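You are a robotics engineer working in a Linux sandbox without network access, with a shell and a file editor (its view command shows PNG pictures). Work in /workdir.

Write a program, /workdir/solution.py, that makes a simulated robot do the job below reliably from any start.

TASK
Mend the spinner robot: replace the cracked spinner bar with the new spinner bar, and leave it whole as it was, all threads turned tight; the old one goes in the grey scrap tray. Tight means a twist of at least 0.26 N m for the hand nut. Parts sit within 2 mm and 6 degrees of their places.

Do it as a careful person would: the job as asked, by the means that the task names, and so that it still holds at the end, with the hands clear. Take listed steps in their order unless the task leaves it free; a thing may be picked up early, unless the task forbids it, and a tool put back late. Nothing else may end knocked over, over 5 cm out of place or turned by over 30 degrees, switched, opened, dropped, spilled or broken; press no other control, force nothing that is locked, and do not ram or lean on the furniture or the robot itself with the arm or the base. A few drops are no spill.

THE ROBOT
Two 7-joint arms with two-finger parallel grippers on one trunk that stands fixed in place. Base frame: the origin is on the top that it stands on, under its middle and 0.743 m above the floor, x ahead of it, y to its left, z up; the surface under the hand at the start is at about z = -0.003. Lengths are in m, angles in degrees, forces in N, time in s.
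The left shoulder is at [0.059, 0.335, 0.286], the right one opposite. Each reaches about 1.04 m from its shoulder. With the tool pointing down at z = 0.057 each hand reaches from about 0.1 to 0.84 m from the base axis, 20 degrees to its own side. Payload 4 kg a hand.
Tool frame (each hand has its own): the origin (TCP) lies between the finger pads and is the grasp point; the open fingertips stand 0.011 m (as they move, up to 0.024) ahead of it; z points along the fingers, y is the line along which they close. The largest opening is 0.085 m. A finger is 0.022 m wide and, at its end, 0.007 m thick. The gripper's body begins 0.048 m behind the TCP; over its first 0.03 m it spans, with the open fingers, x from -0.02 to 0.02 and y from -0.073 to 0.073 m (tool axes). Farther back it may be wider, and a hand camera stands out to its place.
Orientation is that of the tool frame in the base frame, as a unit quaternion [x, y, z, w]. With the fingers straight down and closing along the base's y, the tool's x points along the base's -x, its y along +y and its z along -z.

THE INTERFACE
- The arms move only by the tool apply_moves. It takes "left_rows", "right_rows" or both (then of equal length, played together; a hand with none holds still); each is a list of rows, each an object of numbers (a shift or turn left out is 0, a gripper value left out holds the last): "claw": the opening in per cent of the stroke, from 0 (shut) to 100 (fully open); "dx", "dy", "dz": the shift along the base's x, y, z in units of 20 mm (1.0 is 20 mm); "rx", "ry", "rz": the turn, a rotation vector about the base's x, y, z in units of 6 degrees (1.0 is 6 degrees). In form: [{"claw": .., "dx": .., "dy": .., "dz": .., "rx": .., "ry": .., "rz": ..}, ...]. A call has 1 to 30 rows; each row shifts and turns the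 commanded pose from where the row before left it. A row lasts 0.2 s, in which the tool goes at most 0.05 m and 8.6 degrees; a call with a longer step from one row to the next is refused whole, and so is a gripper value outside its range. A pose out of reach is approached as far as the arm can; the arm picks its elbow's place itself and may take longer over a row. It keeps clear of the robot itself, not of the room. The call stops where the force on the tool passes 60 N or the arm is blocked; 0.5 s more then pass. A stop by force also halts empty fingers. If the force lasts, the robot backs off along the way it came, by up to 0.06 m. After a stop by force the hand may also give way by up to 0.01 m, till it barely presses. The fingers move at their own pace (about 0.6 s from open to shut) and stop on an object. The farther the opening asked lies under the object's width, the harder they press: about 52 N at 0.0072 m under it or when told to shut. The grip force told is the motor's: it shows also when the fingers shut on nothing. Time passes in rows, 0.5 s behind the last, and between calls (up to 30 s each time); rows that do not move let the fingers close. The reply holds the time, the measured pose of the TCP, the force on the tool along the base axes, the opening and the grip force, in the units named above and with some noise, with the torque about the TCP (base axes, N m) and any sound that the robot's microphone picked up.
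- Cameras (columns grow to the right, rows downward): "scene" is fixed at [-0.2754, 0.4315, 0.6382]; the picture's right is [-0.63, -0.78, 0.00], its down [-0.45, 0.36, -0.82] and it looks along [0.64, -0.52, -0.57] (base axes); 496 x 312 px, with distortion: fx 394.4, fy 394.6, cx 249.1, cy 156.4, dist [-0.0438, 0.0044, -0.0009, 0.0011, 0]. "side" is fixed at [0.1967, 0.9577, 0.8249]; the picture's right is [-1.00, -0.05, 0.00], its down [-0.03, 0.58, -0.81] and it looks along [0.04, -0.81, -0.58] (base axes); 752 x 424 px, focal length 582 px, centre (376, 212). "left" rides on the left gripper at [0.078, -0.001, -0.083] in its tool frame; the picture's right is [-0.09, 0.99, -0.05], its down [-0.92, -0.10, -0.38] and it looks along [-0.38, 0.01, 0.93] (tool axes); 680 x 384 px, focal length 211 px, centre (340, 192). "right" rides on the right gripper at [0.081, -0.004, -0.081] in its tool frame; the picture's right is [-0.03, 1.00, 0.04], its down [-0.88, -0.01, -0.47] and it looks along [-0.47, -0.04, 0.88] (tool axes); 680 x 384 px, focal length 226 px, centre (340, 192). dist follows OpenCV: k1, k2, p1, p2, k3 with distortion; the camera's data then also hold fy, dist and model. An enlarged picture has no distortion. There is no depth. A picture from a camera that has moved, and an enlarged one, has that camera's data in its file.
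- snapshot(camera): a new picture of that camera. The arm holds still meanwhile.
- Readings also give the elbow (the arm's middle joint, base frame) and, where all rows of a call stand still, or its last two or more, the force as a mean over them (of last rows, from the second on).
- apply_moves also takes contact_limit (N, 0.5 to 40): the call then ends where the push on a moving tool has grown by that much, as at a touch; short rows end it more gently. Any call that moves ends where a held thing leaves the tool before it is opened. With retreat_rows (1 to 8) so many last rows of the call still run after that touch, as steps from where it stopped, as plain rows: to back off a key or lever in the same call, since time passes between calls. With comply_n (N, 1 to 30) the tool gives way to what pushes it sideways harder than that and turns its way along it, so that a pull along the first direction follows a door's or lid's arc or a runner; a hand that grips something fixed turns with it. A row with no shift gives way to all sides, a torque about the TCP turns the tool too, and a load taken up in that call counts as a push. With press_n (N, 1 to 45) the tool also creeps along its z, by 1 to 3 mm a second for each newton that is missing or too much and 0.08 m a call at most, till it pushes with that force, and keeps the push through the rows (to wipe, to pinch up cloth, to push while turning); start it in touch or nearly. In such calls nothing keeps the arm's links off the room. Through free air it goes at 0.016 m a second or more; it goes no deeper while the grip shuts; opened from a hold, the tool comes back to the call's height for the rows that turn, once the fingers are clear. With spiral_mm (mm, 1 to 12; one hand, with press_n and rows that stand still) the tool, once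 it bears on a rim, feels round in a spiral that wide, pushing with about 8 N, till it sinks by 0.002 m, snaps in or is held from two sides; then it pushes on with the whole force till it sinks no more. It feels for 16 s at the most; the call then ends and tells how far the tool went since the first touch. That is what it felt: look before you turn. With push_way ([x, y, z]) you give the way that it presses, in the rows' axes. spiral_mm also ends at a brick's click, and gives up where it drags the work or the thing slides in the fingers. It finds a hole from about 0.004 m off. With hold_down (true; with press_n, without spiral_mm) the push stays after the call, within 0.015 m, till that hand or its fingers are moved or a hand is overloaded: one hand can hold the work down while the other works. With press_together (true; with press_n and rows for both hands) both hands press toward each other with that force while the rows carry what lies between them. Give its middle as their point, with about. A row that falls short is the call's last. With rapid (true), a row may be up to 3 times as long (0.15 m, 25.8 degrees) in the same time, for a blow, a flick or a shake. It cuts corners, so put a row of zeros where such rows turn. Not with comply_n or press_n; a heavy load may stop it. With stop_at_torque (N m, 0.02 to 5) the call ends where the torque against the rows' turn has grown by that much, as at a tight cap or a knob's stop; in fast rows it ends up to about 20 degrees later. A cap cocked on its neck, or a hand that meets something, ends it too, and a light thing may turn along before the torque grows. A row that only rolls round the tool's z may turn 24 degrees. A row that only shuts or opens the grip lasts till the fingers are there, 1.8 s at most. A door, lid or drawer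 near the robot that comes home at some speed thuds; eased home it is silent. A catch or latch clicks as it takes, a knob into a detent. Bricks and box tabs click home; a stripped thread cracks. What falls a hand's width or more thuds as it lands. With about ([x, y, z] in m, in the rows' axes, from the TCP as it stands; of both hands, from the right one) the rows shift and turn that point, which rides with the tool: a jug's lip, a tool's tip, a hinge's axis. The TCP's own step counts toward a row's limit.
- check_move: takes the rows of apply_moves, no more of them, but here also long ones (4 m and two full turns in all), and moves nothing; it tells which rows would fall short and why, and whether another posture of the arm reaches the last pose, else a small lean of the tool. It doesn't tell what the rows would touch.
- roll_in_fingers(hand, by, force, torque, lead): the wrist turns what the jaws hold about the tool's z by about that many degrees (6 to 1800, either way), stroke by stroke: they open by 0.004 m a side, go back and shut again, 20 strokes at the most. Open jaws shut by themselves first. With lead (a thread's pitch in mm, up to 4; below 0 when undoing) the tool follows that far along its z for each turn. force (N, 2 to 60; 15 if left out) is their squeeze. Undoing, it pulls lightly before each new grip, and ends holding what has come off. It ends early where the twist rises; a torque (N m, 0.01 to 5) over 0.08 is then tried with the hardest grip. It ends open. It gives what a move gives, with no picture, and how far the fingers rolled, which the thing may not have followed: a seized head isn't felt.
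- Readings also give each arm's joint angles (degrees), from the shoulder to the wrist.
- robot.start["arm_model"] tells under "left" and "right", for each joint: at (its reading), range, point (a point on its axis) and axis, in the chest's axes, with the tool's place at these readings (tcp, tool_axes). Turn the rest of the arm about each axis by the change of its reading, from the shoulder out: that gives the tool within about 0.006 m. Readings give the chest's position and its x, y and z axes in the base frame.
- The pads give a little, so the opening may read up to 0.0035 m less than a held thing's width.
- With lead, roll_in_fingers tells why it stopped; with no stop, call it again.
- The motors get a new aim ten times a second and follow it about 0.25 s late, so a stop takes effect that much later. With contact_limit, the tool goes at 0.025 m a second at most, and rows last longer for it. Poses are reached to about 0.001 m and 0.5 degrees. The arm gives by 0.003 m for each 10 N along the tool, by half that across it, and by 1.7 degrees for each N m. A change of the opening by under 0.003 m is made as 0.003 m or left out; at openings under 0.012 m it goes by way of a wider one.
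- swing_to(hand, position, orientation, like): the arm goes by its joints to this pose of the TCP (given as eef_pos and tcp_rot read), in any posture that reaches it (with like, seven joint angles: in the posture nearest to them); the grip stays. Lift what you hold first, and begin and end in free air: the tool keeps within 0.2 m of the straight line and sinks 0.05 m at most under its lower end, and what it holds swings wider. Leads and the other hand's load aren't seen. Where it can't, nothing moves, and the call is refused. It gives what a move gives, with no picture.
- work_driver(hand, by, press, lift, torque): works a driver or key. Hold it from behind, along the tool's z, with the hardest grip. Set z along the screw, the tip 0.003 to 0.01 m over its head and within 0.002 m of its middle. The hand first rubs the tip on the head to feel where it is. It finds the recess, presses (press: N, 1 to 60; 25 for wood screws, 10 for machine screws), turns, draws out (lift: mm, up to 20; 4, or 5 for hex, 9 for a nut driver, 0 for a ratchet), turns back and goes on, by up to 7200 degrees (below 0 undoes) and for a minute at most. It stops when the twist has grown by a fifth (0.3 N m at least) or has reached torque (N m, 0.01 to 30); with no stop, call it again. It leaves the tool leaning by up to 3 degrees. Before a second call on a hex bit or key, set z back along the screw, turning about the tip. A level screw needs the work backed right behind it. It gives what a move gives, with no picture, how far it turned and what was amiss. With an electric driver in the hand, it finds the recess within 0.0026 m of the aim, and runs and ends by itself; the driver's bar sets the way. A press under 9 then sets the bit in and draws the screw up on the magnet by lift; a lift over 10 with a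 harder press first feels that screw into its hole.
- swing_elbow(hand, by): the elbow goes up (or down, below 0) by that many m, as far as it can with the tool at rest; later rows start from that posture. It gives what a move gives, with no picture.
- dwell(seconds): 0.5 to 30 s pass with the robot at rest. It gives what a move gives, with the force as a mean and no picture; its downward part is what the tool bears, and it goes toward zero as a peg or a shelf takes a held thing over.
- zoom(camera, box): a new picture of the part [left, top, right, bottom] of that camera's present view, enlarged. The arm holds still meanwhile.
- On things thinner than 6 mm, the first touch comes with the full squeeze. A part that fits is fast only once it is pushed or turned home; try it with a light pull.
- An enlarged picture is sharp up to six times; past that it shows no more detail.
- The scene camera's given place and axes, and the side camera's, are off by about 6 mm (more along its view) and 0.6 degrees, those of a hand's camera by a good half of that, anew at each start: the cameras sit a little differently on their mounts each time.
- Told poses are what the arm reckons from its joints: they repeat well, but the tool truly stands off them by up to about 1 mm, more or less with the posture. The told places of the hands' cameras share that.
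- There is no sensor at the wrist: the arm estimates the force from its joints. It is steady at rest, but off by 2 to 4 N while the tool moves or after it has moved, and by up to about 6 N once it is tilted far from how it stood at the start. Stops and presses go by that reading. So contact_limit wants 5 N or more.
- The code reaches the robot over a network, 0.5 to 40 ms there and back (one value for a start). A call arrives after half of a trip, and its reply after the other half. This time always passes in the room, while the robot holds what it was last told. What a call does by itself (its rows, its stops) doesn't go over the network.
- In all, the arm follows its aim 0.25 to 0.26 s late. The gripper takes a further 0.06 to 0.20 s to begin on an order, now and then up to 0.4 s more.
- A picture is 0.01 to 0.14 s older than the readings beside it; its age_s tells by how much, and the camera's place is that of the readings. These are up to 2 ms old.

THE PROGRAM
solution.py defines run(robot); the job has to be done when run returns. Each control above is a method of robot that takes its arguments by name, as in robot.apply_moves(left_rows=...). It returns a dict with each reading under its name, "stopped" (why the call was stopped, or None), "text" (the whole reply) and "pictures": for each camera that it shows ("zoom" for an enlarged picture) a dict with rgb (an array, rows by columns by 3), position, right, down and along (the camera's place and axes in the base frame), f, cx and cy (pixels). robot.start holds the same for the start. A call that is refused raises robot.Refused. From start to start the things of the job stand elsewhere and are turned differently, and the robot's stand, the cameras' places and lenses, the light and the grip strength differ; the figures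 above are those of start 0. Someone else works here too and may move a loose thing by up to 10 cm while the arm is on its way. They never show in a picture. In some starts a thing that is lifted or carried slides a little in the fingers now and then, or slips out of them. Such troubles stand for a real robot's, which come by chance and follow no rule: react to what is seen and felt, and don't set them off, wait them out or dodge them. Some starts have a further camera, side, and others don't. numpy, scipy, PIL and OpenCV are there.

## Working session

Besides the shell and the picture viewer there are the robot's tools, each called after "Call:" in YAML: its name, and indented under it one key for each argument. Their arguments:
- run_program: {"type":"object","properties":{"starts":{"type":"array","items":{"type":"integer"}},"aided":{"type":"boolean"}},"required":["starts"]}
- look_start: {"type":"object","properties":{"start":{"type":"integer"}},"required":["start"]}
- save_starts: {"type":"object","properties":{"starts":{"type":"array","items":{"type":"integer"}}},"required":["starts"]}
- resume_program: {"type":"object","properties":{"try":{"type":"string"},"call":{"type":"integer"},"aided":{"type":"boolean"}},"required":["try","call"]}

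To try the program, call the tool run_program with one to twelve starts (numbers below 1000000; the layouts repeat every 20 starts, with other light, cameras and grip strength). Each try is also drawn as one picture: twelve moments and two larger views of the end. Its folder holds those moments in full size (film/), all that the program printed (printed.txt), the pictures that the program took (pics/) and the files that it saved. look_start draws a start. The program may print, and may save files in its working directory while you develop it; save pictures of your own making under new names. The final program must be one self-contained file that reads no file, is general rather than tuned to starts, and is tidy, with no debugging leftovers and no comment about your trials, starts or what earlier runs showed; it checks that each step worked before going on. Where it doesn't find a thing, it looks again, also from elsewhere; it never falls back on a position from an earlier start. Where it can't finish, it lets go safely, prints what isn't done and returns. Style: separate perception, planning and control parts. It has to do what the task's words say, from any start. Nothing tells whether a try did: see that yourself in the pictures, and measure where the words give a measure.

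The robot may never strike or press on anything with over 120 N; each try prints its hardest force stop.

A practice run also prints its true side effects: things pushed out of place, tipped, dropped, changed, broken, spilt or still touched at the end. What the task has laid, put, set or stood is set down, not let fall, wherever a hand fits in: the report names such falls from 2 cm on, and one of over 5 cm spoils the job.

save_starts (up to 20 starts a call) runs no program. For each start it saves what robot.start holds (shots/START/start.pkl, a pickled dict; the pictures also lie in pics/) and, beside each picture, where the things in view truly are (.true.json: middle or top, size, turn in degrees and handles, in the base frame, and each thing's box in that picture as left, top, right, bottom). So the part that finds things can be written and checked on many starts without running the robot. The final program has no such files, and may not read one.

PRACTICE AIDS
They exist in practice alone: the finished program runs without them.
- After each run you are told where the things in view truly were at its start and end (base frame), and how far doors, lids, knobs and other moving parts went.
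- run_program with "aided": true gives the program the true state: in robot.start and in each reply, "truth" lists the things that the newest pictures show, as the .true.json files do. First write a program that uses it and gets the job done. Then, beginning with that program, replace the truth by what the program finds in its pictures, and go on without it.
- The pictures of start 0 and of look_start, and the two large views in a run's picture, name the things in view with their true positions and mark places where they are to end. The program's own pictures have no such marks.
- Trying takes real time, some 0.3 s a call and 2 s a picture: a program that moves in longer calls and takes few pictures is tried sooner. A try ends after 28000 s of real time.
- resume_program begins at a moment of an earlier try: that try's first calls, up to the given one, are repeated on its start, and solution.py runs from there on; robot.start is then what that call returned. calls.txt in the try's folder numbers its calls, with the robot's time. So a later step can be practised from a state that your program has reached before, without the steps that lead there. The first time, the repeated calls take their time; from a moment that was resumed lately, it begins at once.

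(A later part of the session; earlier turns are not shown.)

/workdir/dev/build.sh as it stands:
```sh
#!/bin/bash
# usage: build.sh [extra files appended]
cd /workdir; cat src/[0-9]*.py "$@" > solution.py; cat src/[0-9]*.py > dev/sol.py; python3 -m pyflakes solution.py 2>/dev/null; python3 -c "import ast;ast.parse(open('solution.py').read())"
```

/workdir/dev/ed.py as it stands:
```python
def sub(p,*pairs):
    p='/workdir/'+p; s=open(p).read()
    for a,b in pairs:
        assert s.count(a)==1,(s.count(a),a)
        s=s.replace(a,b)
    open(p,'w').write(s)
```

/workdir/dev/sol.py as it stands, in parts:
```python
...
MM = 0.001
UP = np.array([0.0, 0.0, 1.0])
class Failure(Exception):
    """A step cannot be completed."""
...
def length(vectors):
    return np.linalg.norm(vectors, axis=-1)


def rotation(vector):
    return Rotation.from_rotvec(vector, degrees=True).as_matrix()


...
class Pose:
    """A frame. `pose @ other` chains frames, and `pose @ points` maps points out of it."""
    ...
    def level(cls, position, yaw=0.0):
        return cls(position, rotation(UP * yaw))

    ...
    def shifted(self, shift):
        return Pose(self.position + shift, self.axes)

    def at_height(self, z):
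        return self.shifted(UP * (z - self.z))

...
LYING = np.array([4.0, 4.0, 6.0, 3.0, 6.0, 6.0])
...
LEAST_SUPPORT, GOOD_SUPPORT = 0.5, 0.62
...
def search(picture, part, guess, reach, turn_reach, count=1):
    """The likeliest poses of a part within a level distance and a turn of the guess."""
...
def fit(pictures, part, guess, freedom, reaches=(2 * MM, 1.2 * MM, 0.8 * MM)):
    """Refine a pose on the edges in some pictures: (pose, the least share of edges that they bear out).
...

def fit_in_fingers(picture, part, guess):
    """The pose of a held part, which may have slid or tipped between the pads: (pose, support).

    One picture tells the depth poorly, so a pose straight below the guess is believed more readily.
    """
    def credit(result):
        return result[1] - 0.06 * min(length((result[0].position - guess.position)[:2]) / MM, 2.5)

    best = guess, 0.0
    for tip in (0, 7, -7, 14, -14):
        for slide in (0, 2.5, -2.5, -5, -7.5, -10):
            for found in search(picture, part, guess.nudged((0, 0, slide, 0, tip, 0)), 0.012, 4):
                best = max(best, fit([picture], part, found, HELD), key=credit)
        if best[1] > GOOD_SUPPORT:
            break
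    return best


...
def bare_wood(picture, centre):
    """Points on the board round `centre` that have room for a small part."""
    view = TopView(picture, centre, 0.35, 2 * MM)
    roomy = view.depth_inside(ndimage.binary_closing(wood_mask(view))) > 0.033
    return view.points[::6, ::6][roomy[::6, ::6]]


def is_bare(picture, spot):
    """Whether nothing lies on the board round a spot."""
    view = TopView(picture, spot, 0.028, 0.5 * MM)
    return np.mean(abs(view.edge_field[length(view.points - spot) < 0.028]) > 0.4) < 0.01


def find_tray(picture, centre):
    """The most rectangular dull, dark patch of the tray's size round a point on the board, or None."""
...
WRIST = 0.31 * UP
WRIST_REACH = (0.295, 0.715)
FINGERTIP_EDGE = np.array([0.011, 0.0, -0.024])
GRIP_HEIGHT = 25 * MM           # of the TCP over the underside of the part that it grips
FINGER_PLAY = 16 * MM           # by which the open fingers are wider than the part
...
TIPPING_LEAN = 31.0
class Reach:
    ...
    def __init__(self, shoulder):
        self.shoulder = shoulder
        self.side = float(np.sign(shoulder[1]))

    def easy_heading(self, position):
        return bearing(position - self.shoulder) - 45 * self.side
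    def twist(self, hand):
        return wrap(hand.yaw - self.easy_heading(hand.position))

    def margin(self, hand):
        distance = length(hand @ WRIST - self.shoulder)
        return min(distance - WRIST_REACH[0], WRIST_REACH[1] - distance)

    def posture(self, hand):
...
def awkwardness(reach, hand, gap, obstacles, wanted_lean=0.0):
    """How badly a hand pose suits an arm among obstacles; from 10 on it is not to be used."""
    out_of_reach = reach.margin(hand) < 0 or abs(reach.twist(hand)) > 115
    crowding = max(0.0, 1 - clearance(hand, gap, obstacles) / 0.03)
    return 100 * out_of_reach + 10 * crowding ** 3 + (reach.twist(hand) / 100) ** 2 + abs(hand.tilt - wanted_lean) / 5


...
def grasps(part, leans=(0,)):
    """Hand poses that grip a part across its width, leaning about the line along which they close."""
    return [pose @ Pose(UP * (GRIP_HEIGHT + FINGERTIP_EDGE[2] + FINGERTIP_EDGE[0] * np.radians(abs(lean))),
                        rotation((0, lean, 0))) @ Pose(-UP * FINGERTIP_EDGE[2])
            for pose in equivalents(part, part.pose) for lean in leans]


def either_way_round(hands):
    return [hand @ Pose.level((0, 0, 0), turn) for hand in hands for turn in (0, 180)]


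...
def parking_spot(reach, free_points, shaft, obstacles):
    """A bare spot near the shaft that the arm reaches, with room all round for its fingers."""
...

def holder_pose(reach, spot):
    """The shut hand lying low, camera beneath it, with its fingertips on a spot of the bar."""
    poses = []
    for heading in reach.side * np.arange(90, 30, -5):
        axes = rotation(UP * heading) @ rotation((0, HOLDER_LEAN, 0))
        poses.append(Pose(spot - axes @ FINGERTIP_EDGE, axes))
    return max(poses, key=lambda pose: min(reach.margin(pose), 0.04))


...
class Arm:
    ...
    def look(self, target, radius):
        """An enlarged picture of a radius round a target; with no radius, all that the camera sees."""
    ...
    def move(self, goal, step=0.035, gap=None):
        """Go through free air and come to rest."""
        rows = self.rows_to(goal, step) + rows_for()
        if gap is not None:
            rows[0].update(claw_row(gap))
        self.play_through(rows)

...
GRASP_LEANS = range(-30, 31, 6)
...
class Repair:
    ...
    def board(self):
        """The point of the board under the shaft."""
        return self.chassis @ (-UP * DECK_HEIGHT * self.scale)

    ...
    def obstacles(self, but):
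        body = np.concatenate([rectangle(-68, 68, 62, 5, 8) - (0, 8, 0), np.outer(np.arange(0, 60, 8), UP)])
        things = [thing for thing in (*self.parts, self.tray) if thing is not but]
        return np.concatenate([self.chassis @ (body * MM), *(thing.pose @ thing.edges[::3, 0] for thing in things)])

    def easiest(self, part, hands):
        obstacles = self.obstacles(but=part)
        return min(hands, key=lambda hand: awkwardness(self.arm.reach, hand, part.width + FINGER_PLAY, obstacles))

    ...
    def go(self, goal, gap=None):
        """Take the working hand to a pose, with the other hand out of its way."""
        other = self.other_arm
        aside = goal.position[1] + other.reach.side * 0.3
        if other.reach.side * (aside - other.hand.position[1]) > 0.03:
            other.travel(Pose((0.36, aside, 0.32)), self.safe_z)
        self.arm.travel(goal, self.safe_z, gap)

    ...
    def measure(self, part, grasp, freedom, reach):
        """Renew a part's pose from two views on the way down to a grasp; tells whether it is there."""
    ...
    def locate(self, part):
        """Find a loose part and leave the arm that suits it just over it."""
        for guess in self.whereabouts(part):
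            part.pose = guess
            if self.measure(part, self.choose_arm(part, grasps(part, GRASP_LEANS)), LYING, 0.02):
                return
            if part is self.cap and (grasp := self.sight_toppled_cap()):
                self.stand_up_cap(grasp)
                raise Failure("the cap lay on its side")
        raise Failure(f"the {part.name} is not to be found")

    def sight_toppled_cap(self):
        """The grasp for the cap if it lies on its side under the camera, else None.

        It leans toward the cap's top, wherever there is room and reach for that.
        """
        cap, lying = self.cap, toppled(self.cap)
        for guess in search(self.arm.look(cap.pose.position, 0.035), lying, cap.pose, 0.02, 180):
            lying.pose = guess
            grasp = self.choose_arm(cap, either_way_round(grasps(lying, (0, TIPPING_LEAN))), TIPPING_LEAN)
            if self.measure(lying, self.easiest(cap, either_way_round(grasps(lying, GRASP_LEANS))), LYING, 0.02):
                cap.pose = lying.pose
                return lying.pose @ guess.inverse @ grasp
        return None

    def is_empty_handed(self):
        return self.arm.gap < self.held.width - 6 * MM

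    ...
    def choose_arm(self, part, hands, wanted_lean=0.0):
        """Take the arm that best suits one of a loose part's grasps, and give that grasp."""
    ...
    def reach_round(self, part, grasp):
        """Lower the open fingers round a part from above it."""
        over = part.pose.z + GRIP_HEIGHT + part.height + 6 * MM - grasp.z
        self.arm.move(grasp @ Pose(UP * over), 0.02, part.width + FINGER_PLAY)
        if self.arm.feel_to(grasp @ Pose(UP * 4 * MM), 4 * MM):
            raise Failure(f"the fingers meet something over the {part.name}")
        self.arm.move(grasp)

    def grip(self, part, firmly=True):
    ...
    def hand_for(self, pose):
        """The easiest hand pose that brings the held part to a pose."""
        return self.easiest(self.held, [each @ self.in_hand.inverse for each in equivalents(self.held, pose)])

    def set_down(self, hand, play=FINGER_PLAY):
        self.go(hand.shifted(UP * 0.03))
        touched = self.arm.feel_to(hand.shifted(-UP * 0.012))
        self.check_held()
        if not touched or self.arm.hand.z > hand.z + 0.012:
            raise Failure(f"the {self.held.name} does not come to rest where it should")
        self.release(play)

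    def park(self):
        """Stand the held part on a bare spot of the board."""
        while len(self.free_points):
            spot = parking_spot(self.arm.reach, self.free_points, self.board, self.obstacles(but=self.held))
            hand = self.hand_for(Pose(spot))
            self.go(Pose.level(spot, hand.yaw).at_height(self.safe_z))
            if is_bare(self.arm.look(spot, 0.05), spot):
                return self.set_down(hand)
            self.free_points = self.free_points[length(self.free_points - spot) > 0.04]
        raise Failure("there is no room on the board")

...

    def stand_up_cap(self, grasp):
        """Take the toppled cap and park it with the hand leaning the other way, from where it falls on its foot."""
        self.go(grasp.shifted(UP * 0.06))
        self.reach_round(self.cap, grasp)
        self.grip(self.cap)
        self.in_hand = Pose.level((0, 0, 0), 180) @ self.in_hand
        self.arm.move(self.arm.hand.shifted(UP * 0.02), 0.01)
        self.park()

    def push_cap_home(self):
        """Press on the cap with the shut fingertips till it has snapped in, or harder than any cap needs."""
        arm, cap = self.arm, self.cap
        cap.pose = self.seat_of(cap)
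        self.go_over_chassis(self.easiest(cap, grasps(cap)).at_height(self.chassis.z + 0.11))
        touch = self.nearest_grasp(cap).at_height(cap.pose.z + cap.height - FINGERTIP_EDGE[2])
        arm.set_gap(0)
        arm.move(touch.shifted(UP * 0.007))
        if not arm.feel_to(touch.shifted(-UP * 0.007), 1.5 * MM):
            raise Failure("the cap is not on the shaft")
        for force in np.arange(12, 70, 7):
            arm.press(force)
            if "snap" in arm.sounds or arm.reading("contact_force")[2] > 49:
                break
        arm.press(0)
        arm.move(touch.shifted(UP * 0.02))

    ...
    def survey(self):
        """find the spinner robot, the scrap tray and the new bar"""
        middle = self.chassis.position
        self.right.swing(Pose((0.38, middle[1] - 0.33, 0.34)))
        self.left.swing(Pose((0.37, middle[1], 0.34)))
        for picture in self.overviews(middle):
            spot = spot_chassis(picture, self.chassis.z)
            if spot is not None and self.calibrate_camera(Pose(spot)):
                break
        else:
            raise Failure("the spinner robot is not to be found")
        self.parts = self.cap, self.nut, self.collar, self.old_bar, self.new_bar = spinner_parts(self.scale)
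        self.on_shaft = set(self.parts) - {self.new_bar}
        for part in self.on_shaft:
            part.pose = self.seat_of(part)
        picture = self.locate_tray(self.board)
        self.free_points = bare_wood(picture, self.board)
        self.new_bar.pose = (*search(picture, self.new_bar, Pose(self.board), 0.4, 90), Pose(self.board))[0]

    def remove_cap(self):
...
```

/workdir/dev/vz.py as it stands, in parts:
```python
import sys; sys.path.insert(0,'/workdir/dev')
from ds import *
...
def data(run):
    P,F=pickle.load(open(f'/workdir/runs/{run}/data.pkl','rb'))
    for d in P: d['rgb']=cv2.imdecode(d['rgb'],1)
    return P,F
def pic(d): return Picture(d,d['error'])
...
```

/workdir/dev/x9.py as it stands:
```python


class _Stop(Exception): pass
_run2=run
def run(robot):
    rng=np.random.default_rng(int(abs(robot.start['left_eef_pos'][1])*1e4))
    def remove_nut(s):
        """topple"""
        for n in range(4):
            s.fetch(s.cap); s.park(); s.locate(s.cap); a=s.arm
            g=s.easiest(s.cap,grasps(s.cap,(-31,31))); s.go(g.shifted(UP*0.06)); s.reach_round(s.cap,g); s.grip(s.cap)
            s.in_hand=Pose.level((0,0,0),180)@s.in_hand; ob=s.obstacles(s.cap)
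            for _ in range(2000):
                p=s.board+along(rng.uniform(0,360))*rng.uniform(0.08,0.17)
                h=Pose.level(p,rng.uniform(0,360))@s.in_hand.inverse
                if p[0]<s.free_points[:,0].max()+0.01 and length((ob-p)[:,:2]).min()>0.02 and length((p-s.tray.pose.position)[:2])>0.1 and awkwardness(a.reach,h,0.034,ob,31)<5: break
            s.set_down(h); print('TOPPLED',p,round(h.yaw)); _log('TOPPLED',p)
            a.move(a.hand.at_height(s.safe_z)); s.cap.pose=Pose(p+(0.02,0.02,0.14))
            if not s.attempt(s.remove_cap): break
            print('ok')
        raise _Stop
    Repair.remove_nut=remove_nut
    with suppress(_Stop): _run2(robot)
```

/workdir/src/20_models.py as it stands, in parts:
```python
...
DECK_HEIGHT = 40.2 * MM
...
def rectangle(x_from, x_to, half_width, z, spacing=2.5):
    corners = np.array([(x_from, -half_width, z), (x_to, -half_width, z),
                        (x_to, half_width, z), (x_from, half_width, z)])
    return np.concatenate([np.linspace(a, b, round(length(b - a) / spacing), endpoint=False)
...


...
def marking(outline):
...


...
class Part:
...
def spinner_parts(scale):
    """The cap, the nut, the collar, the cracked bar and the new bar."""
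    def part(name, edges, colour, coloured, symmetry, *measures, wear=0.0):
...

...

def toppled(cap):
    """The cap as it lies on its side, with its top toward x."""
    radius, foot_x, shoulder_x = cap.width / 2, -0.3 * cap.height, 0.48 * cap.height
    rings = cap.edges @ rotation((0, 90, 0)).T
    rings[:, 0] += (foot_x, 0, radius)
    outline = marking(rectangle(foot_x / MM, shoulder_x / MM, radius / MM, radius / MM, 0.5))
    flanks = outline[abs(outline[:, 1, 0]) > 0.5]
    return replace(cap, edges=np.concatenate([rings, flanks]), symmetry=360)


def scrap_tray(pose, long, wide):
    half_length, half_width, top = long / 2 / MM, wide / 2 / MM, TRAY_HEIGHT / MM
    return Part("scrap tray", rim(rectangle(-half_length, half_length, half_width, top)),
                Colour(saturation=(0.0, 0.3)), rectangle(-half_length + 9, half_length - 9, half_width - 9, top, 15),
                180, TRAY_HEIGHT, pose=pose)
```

View /tmp/a.png

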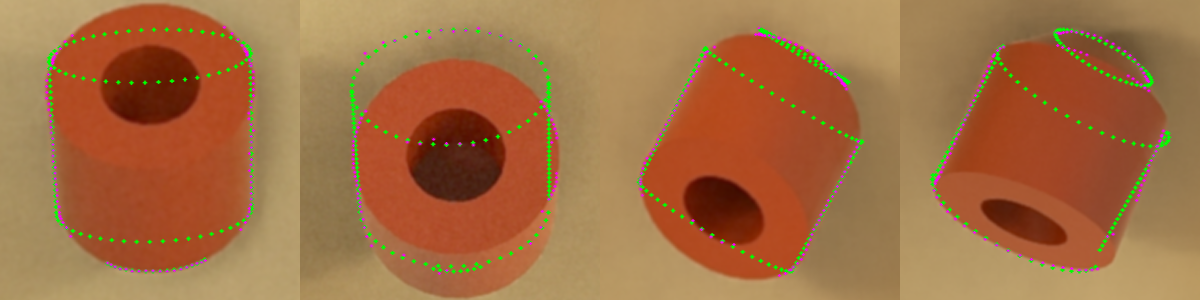

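```bash
cd /workdir && python3 - <<'E'
import sys,re; sys.path.insert(0,'dev')
from ed import sub
def cut(p,a,b):
    s=open('/workdir/'+p).read(); i=s.index(a); return s[i:s.index(b,i)]
sub('src/20_models.py',(cut('src/20_models.py','def toppled','def scrap_tray'),'''def toppled(cap, droop):
    """The cap as it lies with its top toward x: on its side (a droop of 0) or on its chamfer (45)."""
    foot_x, shoulder_x = -0.3 * cap.height, 0.48 * cap.height
    rings = cap.edges @ rotation((0, 90, 0)).T
    rings[:, 0, 0] += foot_x
    outline = marking(rectangle(foot_x / MM, shoulder_x / MM, cap.width / 2 / MM, 0, 0.5))
    flanks = outline[abs(outline[:, 1, 0]) > 0.5]
    edges = np.concatenate([rings, flanks]) @ rotation((0, droop, 0)).T
    edges[:, 0, 2] -= edges[:, 0, 2].min()
    return replace(cap, edges=edges, symmetry=360)


'''))
sub('src/30_perception.py',('def fit_in_fingers(','''def find_toppled(picture, cap):
    """The toppled cap with its pose, if the picture bears that out better than an upright one; else None."""
    fits = [(*fit([picture], shape, guess, LYING), shape) for shape in (cap, toppled(cap, 0), toppled(cap, 45))
            for guess in search(picture, shape, Pose(cap.pose.position), 0.02, 180)]
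    pose, support, shape = max(fits, key=lambda each: each[1], default=(None, 0.0, cap))
    return None if shape is cap or support < GOOD_SUPPORT else replace(shape, pose=pose)


def fit_in_fingers('''))
sub('src/40_planning.py',
('''        self.side = float(np.sign(shoulder[1]))
''','''        self.side = float(np.sign(shoulder[1]))
        self.back, self.front = 0.1, np.inf     # the wrist keeps clear of the trunk and of what is behind the board
'''),
('''        return min(distance - WRIST_REACH[0], WRIST_REACH[1] - distance)
''','''        leaning_out = max(0.0, distance - length(hand.position + WRIST - self.shoulder))
        return min(distance - WRIST_REACH[0], WRIST_REACH[1] - distance - leaning_out / 2)

    def allows(self, hand):
        return self.margin(hand) >= 0 and abs(self.twist(hand)) <= 115 and self.back < (hand @ WRIST)[0] < self.front
'''),
('''    out_of_reach = reach.margin(hand) < 0 or abs(reach.twist(hand)) > 115
''','''    out_of_reach = not reach.allows(hand)
'''),
('''def holder_pose(''','''def tipping_poses(reach, cap, spot, obstacles):
    """Two hand poses at a spot that lean away from their x and toward it, headed so that both suit the arm."""
    hands = grasps(replace(cap, pose=Pose(spot), symmetry=10), (-TIPPING_LEAN, TIPPING_LEAN))
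    return min(zip(hands[::2], hands[1::2]),
               key=lambda pair: sum(awkwardness(reach, hand, cap.width + FINGER_PLAY, obstacles) for hand in pair))


def holder_pose('''))
J='src/60_job.py'
sub(J,
(cut(J,'            if self.measure(part, self.choose_arm','        raise Failure(f"the {part.name} is not to be found")'),
'''            found = self.measure(part, self.choose_arm(part, grasps(part, GRASP_LEANS)), LYING, 0.02)
            if part is self.cap and self.tip_up_cap():
                raise Failure("the cap had toppled over")
            if found:
                return
'''),
(cut(J,'    def sight_toppled_cap','    def is_empty_handed'),''),
(cut(J,'    def park(self)','        raise Failure("there is no room'),'''    def park(self, hand_at=None):
        """Stand the held part on a bare spot of the board; `hand_at` may give the hand's pose for a spot."""
        while len(self.free_points):
            spot = parking_spot(self.arm.reach, self.free_points, self.board, self.obstacles(but=self.held))
            hand = hand_at(spot) if hand_at else self.hand_for(Pose(spot))
            if self.arm.reach.allows(hand):
                self.go(Pose.level(spot, hand.yaw).at_height(self.safe_z))
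                if is_bare(self.arm.look(spot, 0.05), spot):
                    return self.set_down(hand)
            self.free_points = self.free_points[length(self.free_points - spot) > 0.04]
'''),
(cut(J,'    def stand_up_cap','    def push_cap_home'),'''    def tip_up_cap(self):
        """If the cap under the camera has toppled, tip it toward upright; tells whether it had.

        The hand takes it leaning toward its top, if there is room, and sets it down leaning the other way.
        There it falls on its foot, or else lies ready for the next go.
        """
        def hand_at(spot):
            away, toward = tipping_poses(self.arm.reach, cap, spot, self.obstacles(but=cap))
            return away if grasp.axes[0, 0] > 0 else toward

        cap = self.cap
        lying = find_toppled(self.arm.look(cap.pose.position, 0.035), cap)
        if lying is None:
            return False
        grasp = self.choose_arm(cap, either_way_round(grasps(lying, (0, TIPPING_LEAN))), TIPPING_LEAN)
        grasp = lying.pose.inverse @ grasp
        if not self.measure(lying, self.easiest(cap, either_way_round(grasps(lying, GRASP_LEANS))), LYING, 0.02):
            return False
        cap.pose = Pose.level(lying.pose.position, lying.pose.yaw)
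        self.go(cap.pose @ grasp.shifted(UP * 0.06))
        self.reach_round(cap, cap.pose @ grasp)
        self.grip(cap)
        self.arm.move(self.arm.hand.shifted(UP * 0.02), 0.01)
        self.park(hand_at)
        return True

'''),
('''        self.free_points = bare_wood(picture, self.board)
''','''        self.free_points = bare_wood(picture, self.board)
        self.left.reach.front = self.right.reach.front = self.free_points[:, 0].max(initial=self.board[0]) + 0.04
'''))
E
dev/build.sh dev/hook.py dev/x9.py; awk 'length>120' dev/sol.py
sed -i 's/for n in range(4)/for n in range(5)/; s/def remove_nut(s):/def remove_nut(s):/' dev/x9.py; dev/build.sh dev/hook.py dev/x9.py
cat > /tmp/t.py <<'E'
import sys,glob,time; sys.path.insert(0,'/workdir/dev')
from vz import *
from multiprocessing import Pool
def one(r):
    P,F=data(r); out=[]
    for f in F:
        if f['part']=='cap' and f['who'].startswith('measure<locate') and (len(f['pics'])==2 or f['support']<0.5):
            d=P[f['pics'][-1]]; p=pic(d); cap=spinner_parts(d['scale'])[0]; g=Pose(f['pose'][0])
            s=[max([fit([p],sh,q,LYING)[1] for q in search(p,sh,g,0.02,180)],default=0) for sh in (cap,toppled(cap,0),toppled(cap,45))]; out.append(s)
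    d=[d for d in P if 'locate_tray' in d['who']][0]; b=Pose(*d['chassis'])@(-UP*DECK_HEIGHT); t=find_tray(pic(d),b)
    return out,(bare_wood(pic(d),b)[:,0].max()+0.04-max(b[0],t.pose.position[0] if t else 0))
R=[r.split('/')[-1] for r in glob.glob('/workdir/runs/03[79]_*')+glob.glob('/workdir/runs/024_*')]
with Pool(4) as p: O=p.map(one,R)
A=np.array(sum((o[0] for o in O),[])); print('front room',np.sort([o[1] for o in O]))
for k in range(3):
    B=A[(A.argmax(1)==k)&(A.max(1)>0.62)]; print(k,len(B),'best min',np.sort(B[:,k])[:4],'margin min',np.sort(B[:,k]-np.sort(B,1)[:,1])[:4])
print('none',np.sort(A.max(1)[A.max(1)<=0.62])[::-1][:8])
E
python3 /tmp/t.py
```

```text
front room [0.05 0.06 0.06 0.07 0.07 0.08 0.08 0.08 0.08 0.09 0.09 0.09 0.09 0.09 0.09 0.1  0.1  0.1  0.1  0.1  0.1  0.11 0.12 0.12 0.13 0.13]
0 94 best min [0.76 0.87 0.9  0.92] margin min [0.13 0.18 0.18 0.18]
1 33 best min [0.85 0.9  0.91 0.93] margin min [0.1  0.12 0.17 0.18]
2 15 best min [0.67 0.69 0.7  0.72] margin min [0.11 0.21 0.22 0.25]
none [0.62]
```

```bash
cd /workdir && python3 - <<'E'
import sys,re; sys.path.insert(0,'dev')
from ed import sub
sub('src/40_planning.py',
('''        self.back, self.front = 0.1, np.inf     # the wrist keeps clear of the trunk and of what is behind the board
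''','''        self.front = np.inf     # the x of the board's far edge
'''),
('WRIST_REACH = (0.295, 0.715)\n','WRIST_REACH = (0.295, 0.715)\nTRUNK_X = 0.1\n'),
('''        return self.margin(hand) >= 0 and abs(self.twist(hand)) <= 115 and self.back < (hand @ WRIST)[0] < self.front
''','''        """Whether the arm reaches a pose, leaning neither on the trunk nor on what stands behind the board."""
        clear = TRUNK_X < (hand @ WRIST)[0] < max(self.front, hand.position[0] + 0.03)
        return clear and self.margin(hand) >= 0 and abs(self.twist(hand)) <= 115
'''))
E
dev/build.sh dev/hook.py dev/x9.py; awk 'length>120' dev/sol.py
```

```text
(no output)
```

Call:
run_program:
  starts: [0,3,5,7,10]
  aided: true

```text
start 0: the program ran to its end; ended at 760 s after 544 calls; force stops 0; side effects: none; picture: runs/040_start0/film.png
truly, at the start (base frame, m): spinner robot middle [0.357, 0.003, 0.055], turned -48.0 degrees; new spinner bar middle [0.223, 0.175, 0.011], turned -124.0 degrees; clamp collar middle [0.361, 0.006, 0.073], turned -48.0 degrees; hand nut middle [0.361, 0.006, 0.086], turned -48.0 degrees; shaft cap middle [0.361, 0.006, 0.104], turned -48.0 degrees; cracked spinner bar middle [0.361, 0.006, 0.063], turned -48.0 degrees; grey scrap tray top [0.362, -0.211, 0.009], turned 73.0 degrees; scrap tray middle [0.362, -0.211, 0.018], turned 73.0 degrees; spinner robot leaflet middle [0.614, -0.001, 0.129], turned -88.0 degrees; spinner work board middle [0.345, -0.017, 0.001], turned -95.0 degrees; grease tin middle [0.637, -0.481, 0.014], turned -69.0 degrees
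truly, at the end (base frame, m): spinner robot middle [0.358, 0.003, 0.055], turned -48.0 degrees; new spinner bar middle [0.223, 0.176, 0.011], turned -124.0 degrees; clamp collar middle [0.361, 0.007, 0.073], turned -48.0 degrees; hand nut middle [0.361, 0.007, 0.086], turned -48.0 degrees; shaft cap middle [0.432, 0.099, 0.014], turned -14.0 degrees; cracked spinner bar middle [0.361, 0.007, 0.063], turned -48.0 degrees; grey scrap tray top [0.363, -0.211, 0.009], turned 73.0 degrees; spinner work board middle [0.345, -0.016, 0.001], turned -95.0 degrees; spinner robot leaflet middle [0.614, -0.001, 0.129], turned -88.0 degrees; scrap tray middle [0.363, -0.211, 0.018], turned 73.0 degrees; insulating tape roll middle [0.637, 0.462, 0.006], turned -97.0 degrees; grease tin middle [0.637, -0.481, 0.014], turned -69.0 degrees
TOPPLED [ 0.3 -0.1  0. ] 137
Trying to pull off the cap: the cap had toppled over.
ok
TOPPLED [ 0.3 -0.   0. ] -130
Trying to pull off the cap: the cap had toppled over.
ok
TOPPLED [0.2 0.  0. ] -140
Trying to pull off the cap: the cap had toppled over.
ok
TOPPLED [0.3 0.1 0. ] -143
Trying to pull off the cap: the cap had toppled over.
ok
TOPPLED [ 0.2 -0.1  0. ] -119
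Trying to pull off the cap: the cap had toppled over.
ok

start 3: the program ran to its end; ended at 941 s after 677 calls; force stops 0; side effects: none; picture: runs/040_start3/film.png
truly, at the start (base frame, m): spinner robot middle [0.308, -0.055, 0.058], turned -69.0 degrees; new spinner bar middle [0.291, 0.209, 0.016], turned -3.0 degrees; clamp collar middle [0.313, -0.053, 0.077], turned -69.0 degrees; hand nut middle [0.313, -0.053, 0.09], turned -69.0 degrees; shaft cap middle [0.313, -0.053, 0.109], turned -69.0 degrees; cracked spinner bar middle [0.313, -0.053, 0.067], turned -69.0 degrees; grey scrap tray top [0.368, -0.281, 0.012], turned -96.0 degrees; scrap tray middle [0.368, -0.281, 0.022], turned -96.0 degrees; spinner robot leaflet middle [0.585, -0.099, 0.132], turned -93.0 degrees; grease tin middle [0.57, -0.551, 0.018], turned -131.0 degrees; spinner work board middle [0.311, -0.062, 0.004], turned -92.0 degrees
truly, at the end (base frame, m): spinner robot middle [0.308, -0.054, 0.058], turned -69.0 degrees; new spinner bar middle [0.291, 0.209, 0.016], turned -3.0 degrees; clamp collar middle [0.312, -0.052, 0.077], turned -69.0 degrees; hand nut middle [0.312, -0.052, 0.09], turned -69.0 degrees; shaft cap middle [0.406, 0.015, 0.018], turned 172.0 degrees; cracked spinner bar middle [0.312, -0.052, 0.067], turned -69.0 degrees; grey scrap tray top [0.368, -0.28, 0.012], turned -96.0 degrees; spinner robot leaflet middle [0.585, -0.099, 0.132], turned -93.0 degrees; spinner work board middle [0.311, -0.062, 0.004], turned -92.0 degrees; scrap tray middle [0.368, -0.28, 0.022], turned -96.0 degrees; grease tin middle [0.57, -0.551, 0.018], turned -131.0 degrees
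Trying to topple: the cap does not come to rest where it should.
Trying to topple: the cap had toppled over.
TOPPLED [0.2 0.1 0. ] -142
Trying to pull off the cap: the cap had toppled over.
ok
TOPPLED [0.3 0.1 0. ] -60
Trying to pull off the cap: the cap had toppled over.
Trying to pull off the cap: the cap had toppled over.
Trying to pull off the cap: the cap had toppled over.
ok
Trying to topple: the cap does not come to rest where it should.
Trying to topple: the cap had toppled over.
Trying to topple: the cap had toppled over.
TOPPLED [ 0.2 -0.1  0. ] -102
Trying to pull off the cap: the cap had toppled over.
ok
Trying to topple: the cap had toppled over.
Not done: topple; lift off the collar; put the cracked bar in the scrap tray; fit the new bar; put the collar back; put the hand nut back; turn the hand nut tight; see that the hand nut is down; push the cap home.

start 5: the program ran to its end; ended at 1159 s after 849 calls; force stops 0; side effects: none; picture: runs/040_start5/film.png
truly, at the start (base frame, m): spinner robot middle [0.264, 0.0, 0.054], turned -78.0 degrees; new spinner bar middle [0.183, 0.199, 0.012], turned 58.0 degrees; clamp collar middle [0.269, 0.001, 0.072], turned -78.0 degrees; hand nut middle [0.269, 0.001, 0.085], turned -78.0 degrees; shaft cap middle [0.269, 0.001, 0.103], turned -78.0 degrees; cracked spinner bar middle [0.269, 0.001, 0.062], turned -78.0 degrees; grey scrap tray top [0.353, -0.214, 0.008], turned 101.0 degrees; scrap tray middle [0.353, -0.214, 0.017], turned 101.0 degrees; spinner robot leaflet middle [0.578, 0.006, 0.128], turned -91.0 degrees; grease tin middle [0.648, -0.453, 0.014], turned -30.0 degrees; spinner work board middle [0.303, -0.009, 0.0], turned -88.0 degrees; insulating tape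 roll middle [0.604, 0.478, 0.005], turned -117.0 degrees
truly, at the end (base frame, m): spinner robot middle [0.261, 0.003, 0.054], turned -79.0 degrees; new spinner bar middle [0.18, 0.202, 0.012], turned 57.0 degrees; clamp collar middle [0.266, 0.004, 0.072], turned -79.0 degrees; hand nut middle [0.266, 0.004, 0.085], turned -79.0 degrees; shaft cap middle [0.37, 0.04, 0.014], turned 141.0 degrees; cracked spinner bar middle [0.266, 0.004, 0.062], turned -79.0 degrees; grey scrap tray top [0.349, -0.212, 0.008], turned 101.0 degrees; spinner work board middle [0.299, -0.006, 0.0], turned -88.0 degrees; spinner robot leaflet middle [0.578, 0.006, 0.128], turned -91.0 degrees; scrap tray middle [0.349, -0.212, 0.017], turned 101.0 degrees; grease tin middle [0.648, -0.453, 0.014], turned -30.0 degrees; battery charger middle [0.627, -0.597, 0.013], turned -109.0 degrees
TOPPLED [0.4 0.1 0. ] -77
Trying to pull off the cap: the cap had toppled over.
Trying to pull off the cap: the cap is no longer where it was.
ok
Trying to topple: the cap does not come to rest where it should.
Trying to topple: the cap had toppled over.
Trying to topple: the cap does not come to rest where it should.
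Trying to topple: the cap had toppled over.
Trying to topple: the cap had toppled over.
TOPPLED [ 0.2 -0.1  0. ] -96
Trying to pull off the cap: the cap had toppled over.
ok
TOPPLED [0.3 0.1 0. ] 5
Trying to pull off the cap: the cap had toppled over.
ok
TOPPLED [ 0.2 -0.1  0. ] -117
Trying to pull off the cap: the cap had toppled over.
ok
TOPPLED [ 0.2 -0.2  0. ] -15
Trying to pull off the cap: the cap had toppled over.
ok
Trying to topple: the cap had toppled over.
Not done: topple; lift off the collar; put the cracked bar in the scrap tray; fit the new bar; put the collar back; put the hand nut back; turn the hand nut tight; see that the hand nut is down; push the cap home.

start 7: the program ran to its end; ended at 756 s after 544 calls; force stops 0; side effects: none; picture: runs/040_start7/film.png
truly, at the start (base frame, m): spinner robot middle [0.355, 0.142, 0.057], turned -92.0 degrees; new spinner bar middle [0.364, 0.377, 0.015], turned 178.0 degrees; clamp collar middle [0.36, 0.141, 0.075], turned -92.0 degrees; hand nut middle [0.36, 0.141, 0.088], turned -92.0 degrees; shaft cap middle [0.36, 0.141, 0.106], turned -92.0 degrees; cracked spinner bar middle [0.36, 0.141, 0.065], turned -92.0 degrees; grey scrap tray top [0.352, -0.11, 0.012], turned 83.0 degrees; spinner robot leaflet middle [0.6, 0.025, 0.131], turned -89.0 degrees; scrap tray middle [0.352, -0.11, 0.021], turned 83.0 degrees; spinner work board middle [0.32, 0.114, 0.003], turned -97.0 degrees; insulating tape roll middle [0.673, 0.486, 0.008], turned -43.0 degrees
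truly, at the end (base frame, m): spinner robot middle [0.355, 0.144, 0.057], turned -91.0 degrees; new spinner bar middle [0.364, 0.377, 0.015], turned 178.0 degrees; clamp collar middle [0.36, 0.144, 0.075], turned -91.0 degrees; hand nut middle [0.36, 0.144, 0.088], turned -90.0 degrees; shaft cap middle [0.407, 0.272, 0.016], turned -73.0 degrees; cracked spinner bar middle [0.36, 0.144, 0.065], turned -91.0 degrees; grey scrap tray top [0.352, -0.109, 0.012], turned 83.0 degrees; spinner work board middle [0.32, 0.114, 0.003], turned -97.0 degrees; spinner robot leaflet middle [0.6, 0.025, 0.131], turned -89.0 degrees; scrap tray middle [0.352, -0.109, 0.021], turned 83.0 degrees; insulating tape roll middle [0.673, 0.486, 0.008], turned -43.0 degrees; masking tape roll middle [0.599, 0.628, 0.01], turned -132.0 degrees; grease tin middle [0.619, -0.442, 0.016], turned -77.0 degrees
TOPPLED [0.3 0.  0. ] -145
Trying to pull off the cap: the cap had toppled over.
ok
TOPPLED [0.2 0.1 0. ] -130
Trying to pull off the cap: the cap had toppled over.
ok
TOPPLED [0.3 0.  0. ] -141
Trying to pull off the cap: the cap had toppled over.
ok
TOPPLED [0.2 0.2 0. ] -113
Trying to pull off the cap: the cap had toppled over.
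ok
TOPPLED [0.3 0.  0. ] -128
Trying to pull off the cap: the cap had toppled over.
ok

start 10: the program ran to its end; ended at 775 s after 562 calls; force stops 0; side effects: none; picture: runs/040_start10/film.png
truly, at the start (base frame, m): spinner robot middle [0.383, 0.224, 0.049], turned -107.0 degrees; new spinner bar middle [0.265, 0.25, 0.009], turned -91.0 degrees; clamp collar middle [0.387, 0.223, 0.066], turned -107.0 degrees; hand nut middle [0.387, 0.223, 0.079], turned -107.0 degrees; shaft cap middle [0.387, 0.223, 0.096], turned -107.0 degrees; cracked spinner bar middle [0.387, 0.223, 0.057], turned -107.0 degrees; grey scrap tray top [0.396, -0.042, 0.006], turned 78.0 degrees; scrap tray middle [0.396, -0.042, 0.015], turned 78.0 degrees; spinner robot leaflet middle [0.592, 0.14, 0.126], turned -91.0 degrees; spinner work board middle [0.348, 0.144, -0.002], turned -90.0 degrees; masking tape roll middle [0.589, 0.701, 0.005], turned -142.0 degrees
truly, at the end (base frame, m): spinner robot middle [0.383, 0.226, 0.049], turned -106.0 degrees; new spinner bar middle [0.266, 0.25, 0.009], turned -91.0 degrees; clamp collar middle [0.388, 0.225, 0.066], turned -106.0 degrees; hand nut middle [0.388, 0.225, 0.079], turned -106.0 degrees; shaft cap middle [0.41, 0.353, 0.01], turned -47.0 degrees; cracked spinner bar middle [0.388, 0.225, 0.057], turned -106.0 degrees; grey scrap tray top [0.396, -0.042, 0.006], turned 78.0 degrees; spinner work board middle [0.349, 0.144, -0.002], turned -90.0 degrees; spinner robot leaflet middle [0.592, 0.14, 0.126], turned -91.0 degrees; scrap tray middle [0.396, -0.042, 0.015], turned 78.0 degrees; insulating tape roll middle [0.673, 0.636, 0.003], turned -82.0 degrees; masking tape roll middle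 [0.589, 0.701, 0.005], turned -142.0 degrees; grease tin middle [0.647, -0.368, 0.01], turned -53.0 degrees
TOPPLED [0.3 0.1 0. ] -51
Trying to pull off the cap: the cap had toppled over.
ok
TOPPLED [0.4 0.1 0. ] -106
Trying to pull off the cap: the cap had toppled over.
Trying to pull off the cap: the cap is no longer where it was.
ok
TOPPLED [0.3 0.1 0. ] -141
Trying to pull off the cap: the cap had toppled over.
ok
TOPPLED [0.3 0.1 0. ] -145
Trying to pull off the cap: the cap had toppled over.
ok
TOPPLED [0.3 0.1 0. ] -153
Trying to pull off the cap: the cap had toppled over.
ok
```

```bash
cd /workdir
for r in 040_start3 040_start5; do echo $r; grep -B1 "recover<attempt" runs/$r/log.txt | grep "set_down" | sed -E 's/J \[[^]]*\]//; s/play<//; s/Tz [-0-9.]+//; s/ +/ /g' | cut -c1-170; done
dev/build.sh; cp solution.py dev/clean_041.py; awk 'length>120' solution.py; grep -nE "truth|open\(|pickle|TODO|debug|TOPPLED" solution.py; wc -l solution.py
python3 - <<'E'
import ast,re
s=open('/workdir/solution.py').read(); t=ast.parse(s)
names=[n.name for n in ast.walk(t) if isinstance(n,(ast.FunctionDef,ast.ClassDef))]+[x.id for n in t.body if isinstance(n,ast.Assign) for x in ast.walk(n.targets[0]) if isinstance(x,ast.Name)]+[a.asname or a.name for n in t.body if isinstance(n,(ast.Import,ast.ImportFrom)) for a in n.names]
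print('unused:',[n for n in names if len(re.findall(r'\b'+n+r'\b',s))<2])
E
```

```text
040_start3
[91 t144] l feel_to<set_down<remove_nut [ 220.2 -133.1 77.5] y-121.9 l[ 26.5 -16.2] F [2.2, 0.7, -0.5] gap 0.0177 
[443 t630] l feel_to<set_down<remove_nut [ 257.5 -209.9 103.6] y-134.4 l[ 21.1 -21.7] F [0.4, 0.1, -0.3] gap 0.0177 
040_start5
[220 t317] l feel_to<set_down<remove_nut [ 235. -164.4 107.6] y-126.1 l[ 25.2 -18.7] F [-2.5, -0.4, 0.4] gap 0.0173 
[300 t435] l feel_to<set_down<remove_nut [ 219.2 -137.5 77.1] y-118.6 l[ 27.2 -14.5] F [-1.8, -2.3, -0.3] gap 0.0173 
1488 solution.py
unused: ['__matmul__']
```

```bash
cd /workdir && cmp solution.py dev/clean_041.py && wc -l solution.py && grep -nE "truth|pickle|open\(|imwrite|np\.save" solution.py | head
```

```text
1488 solution.py
```

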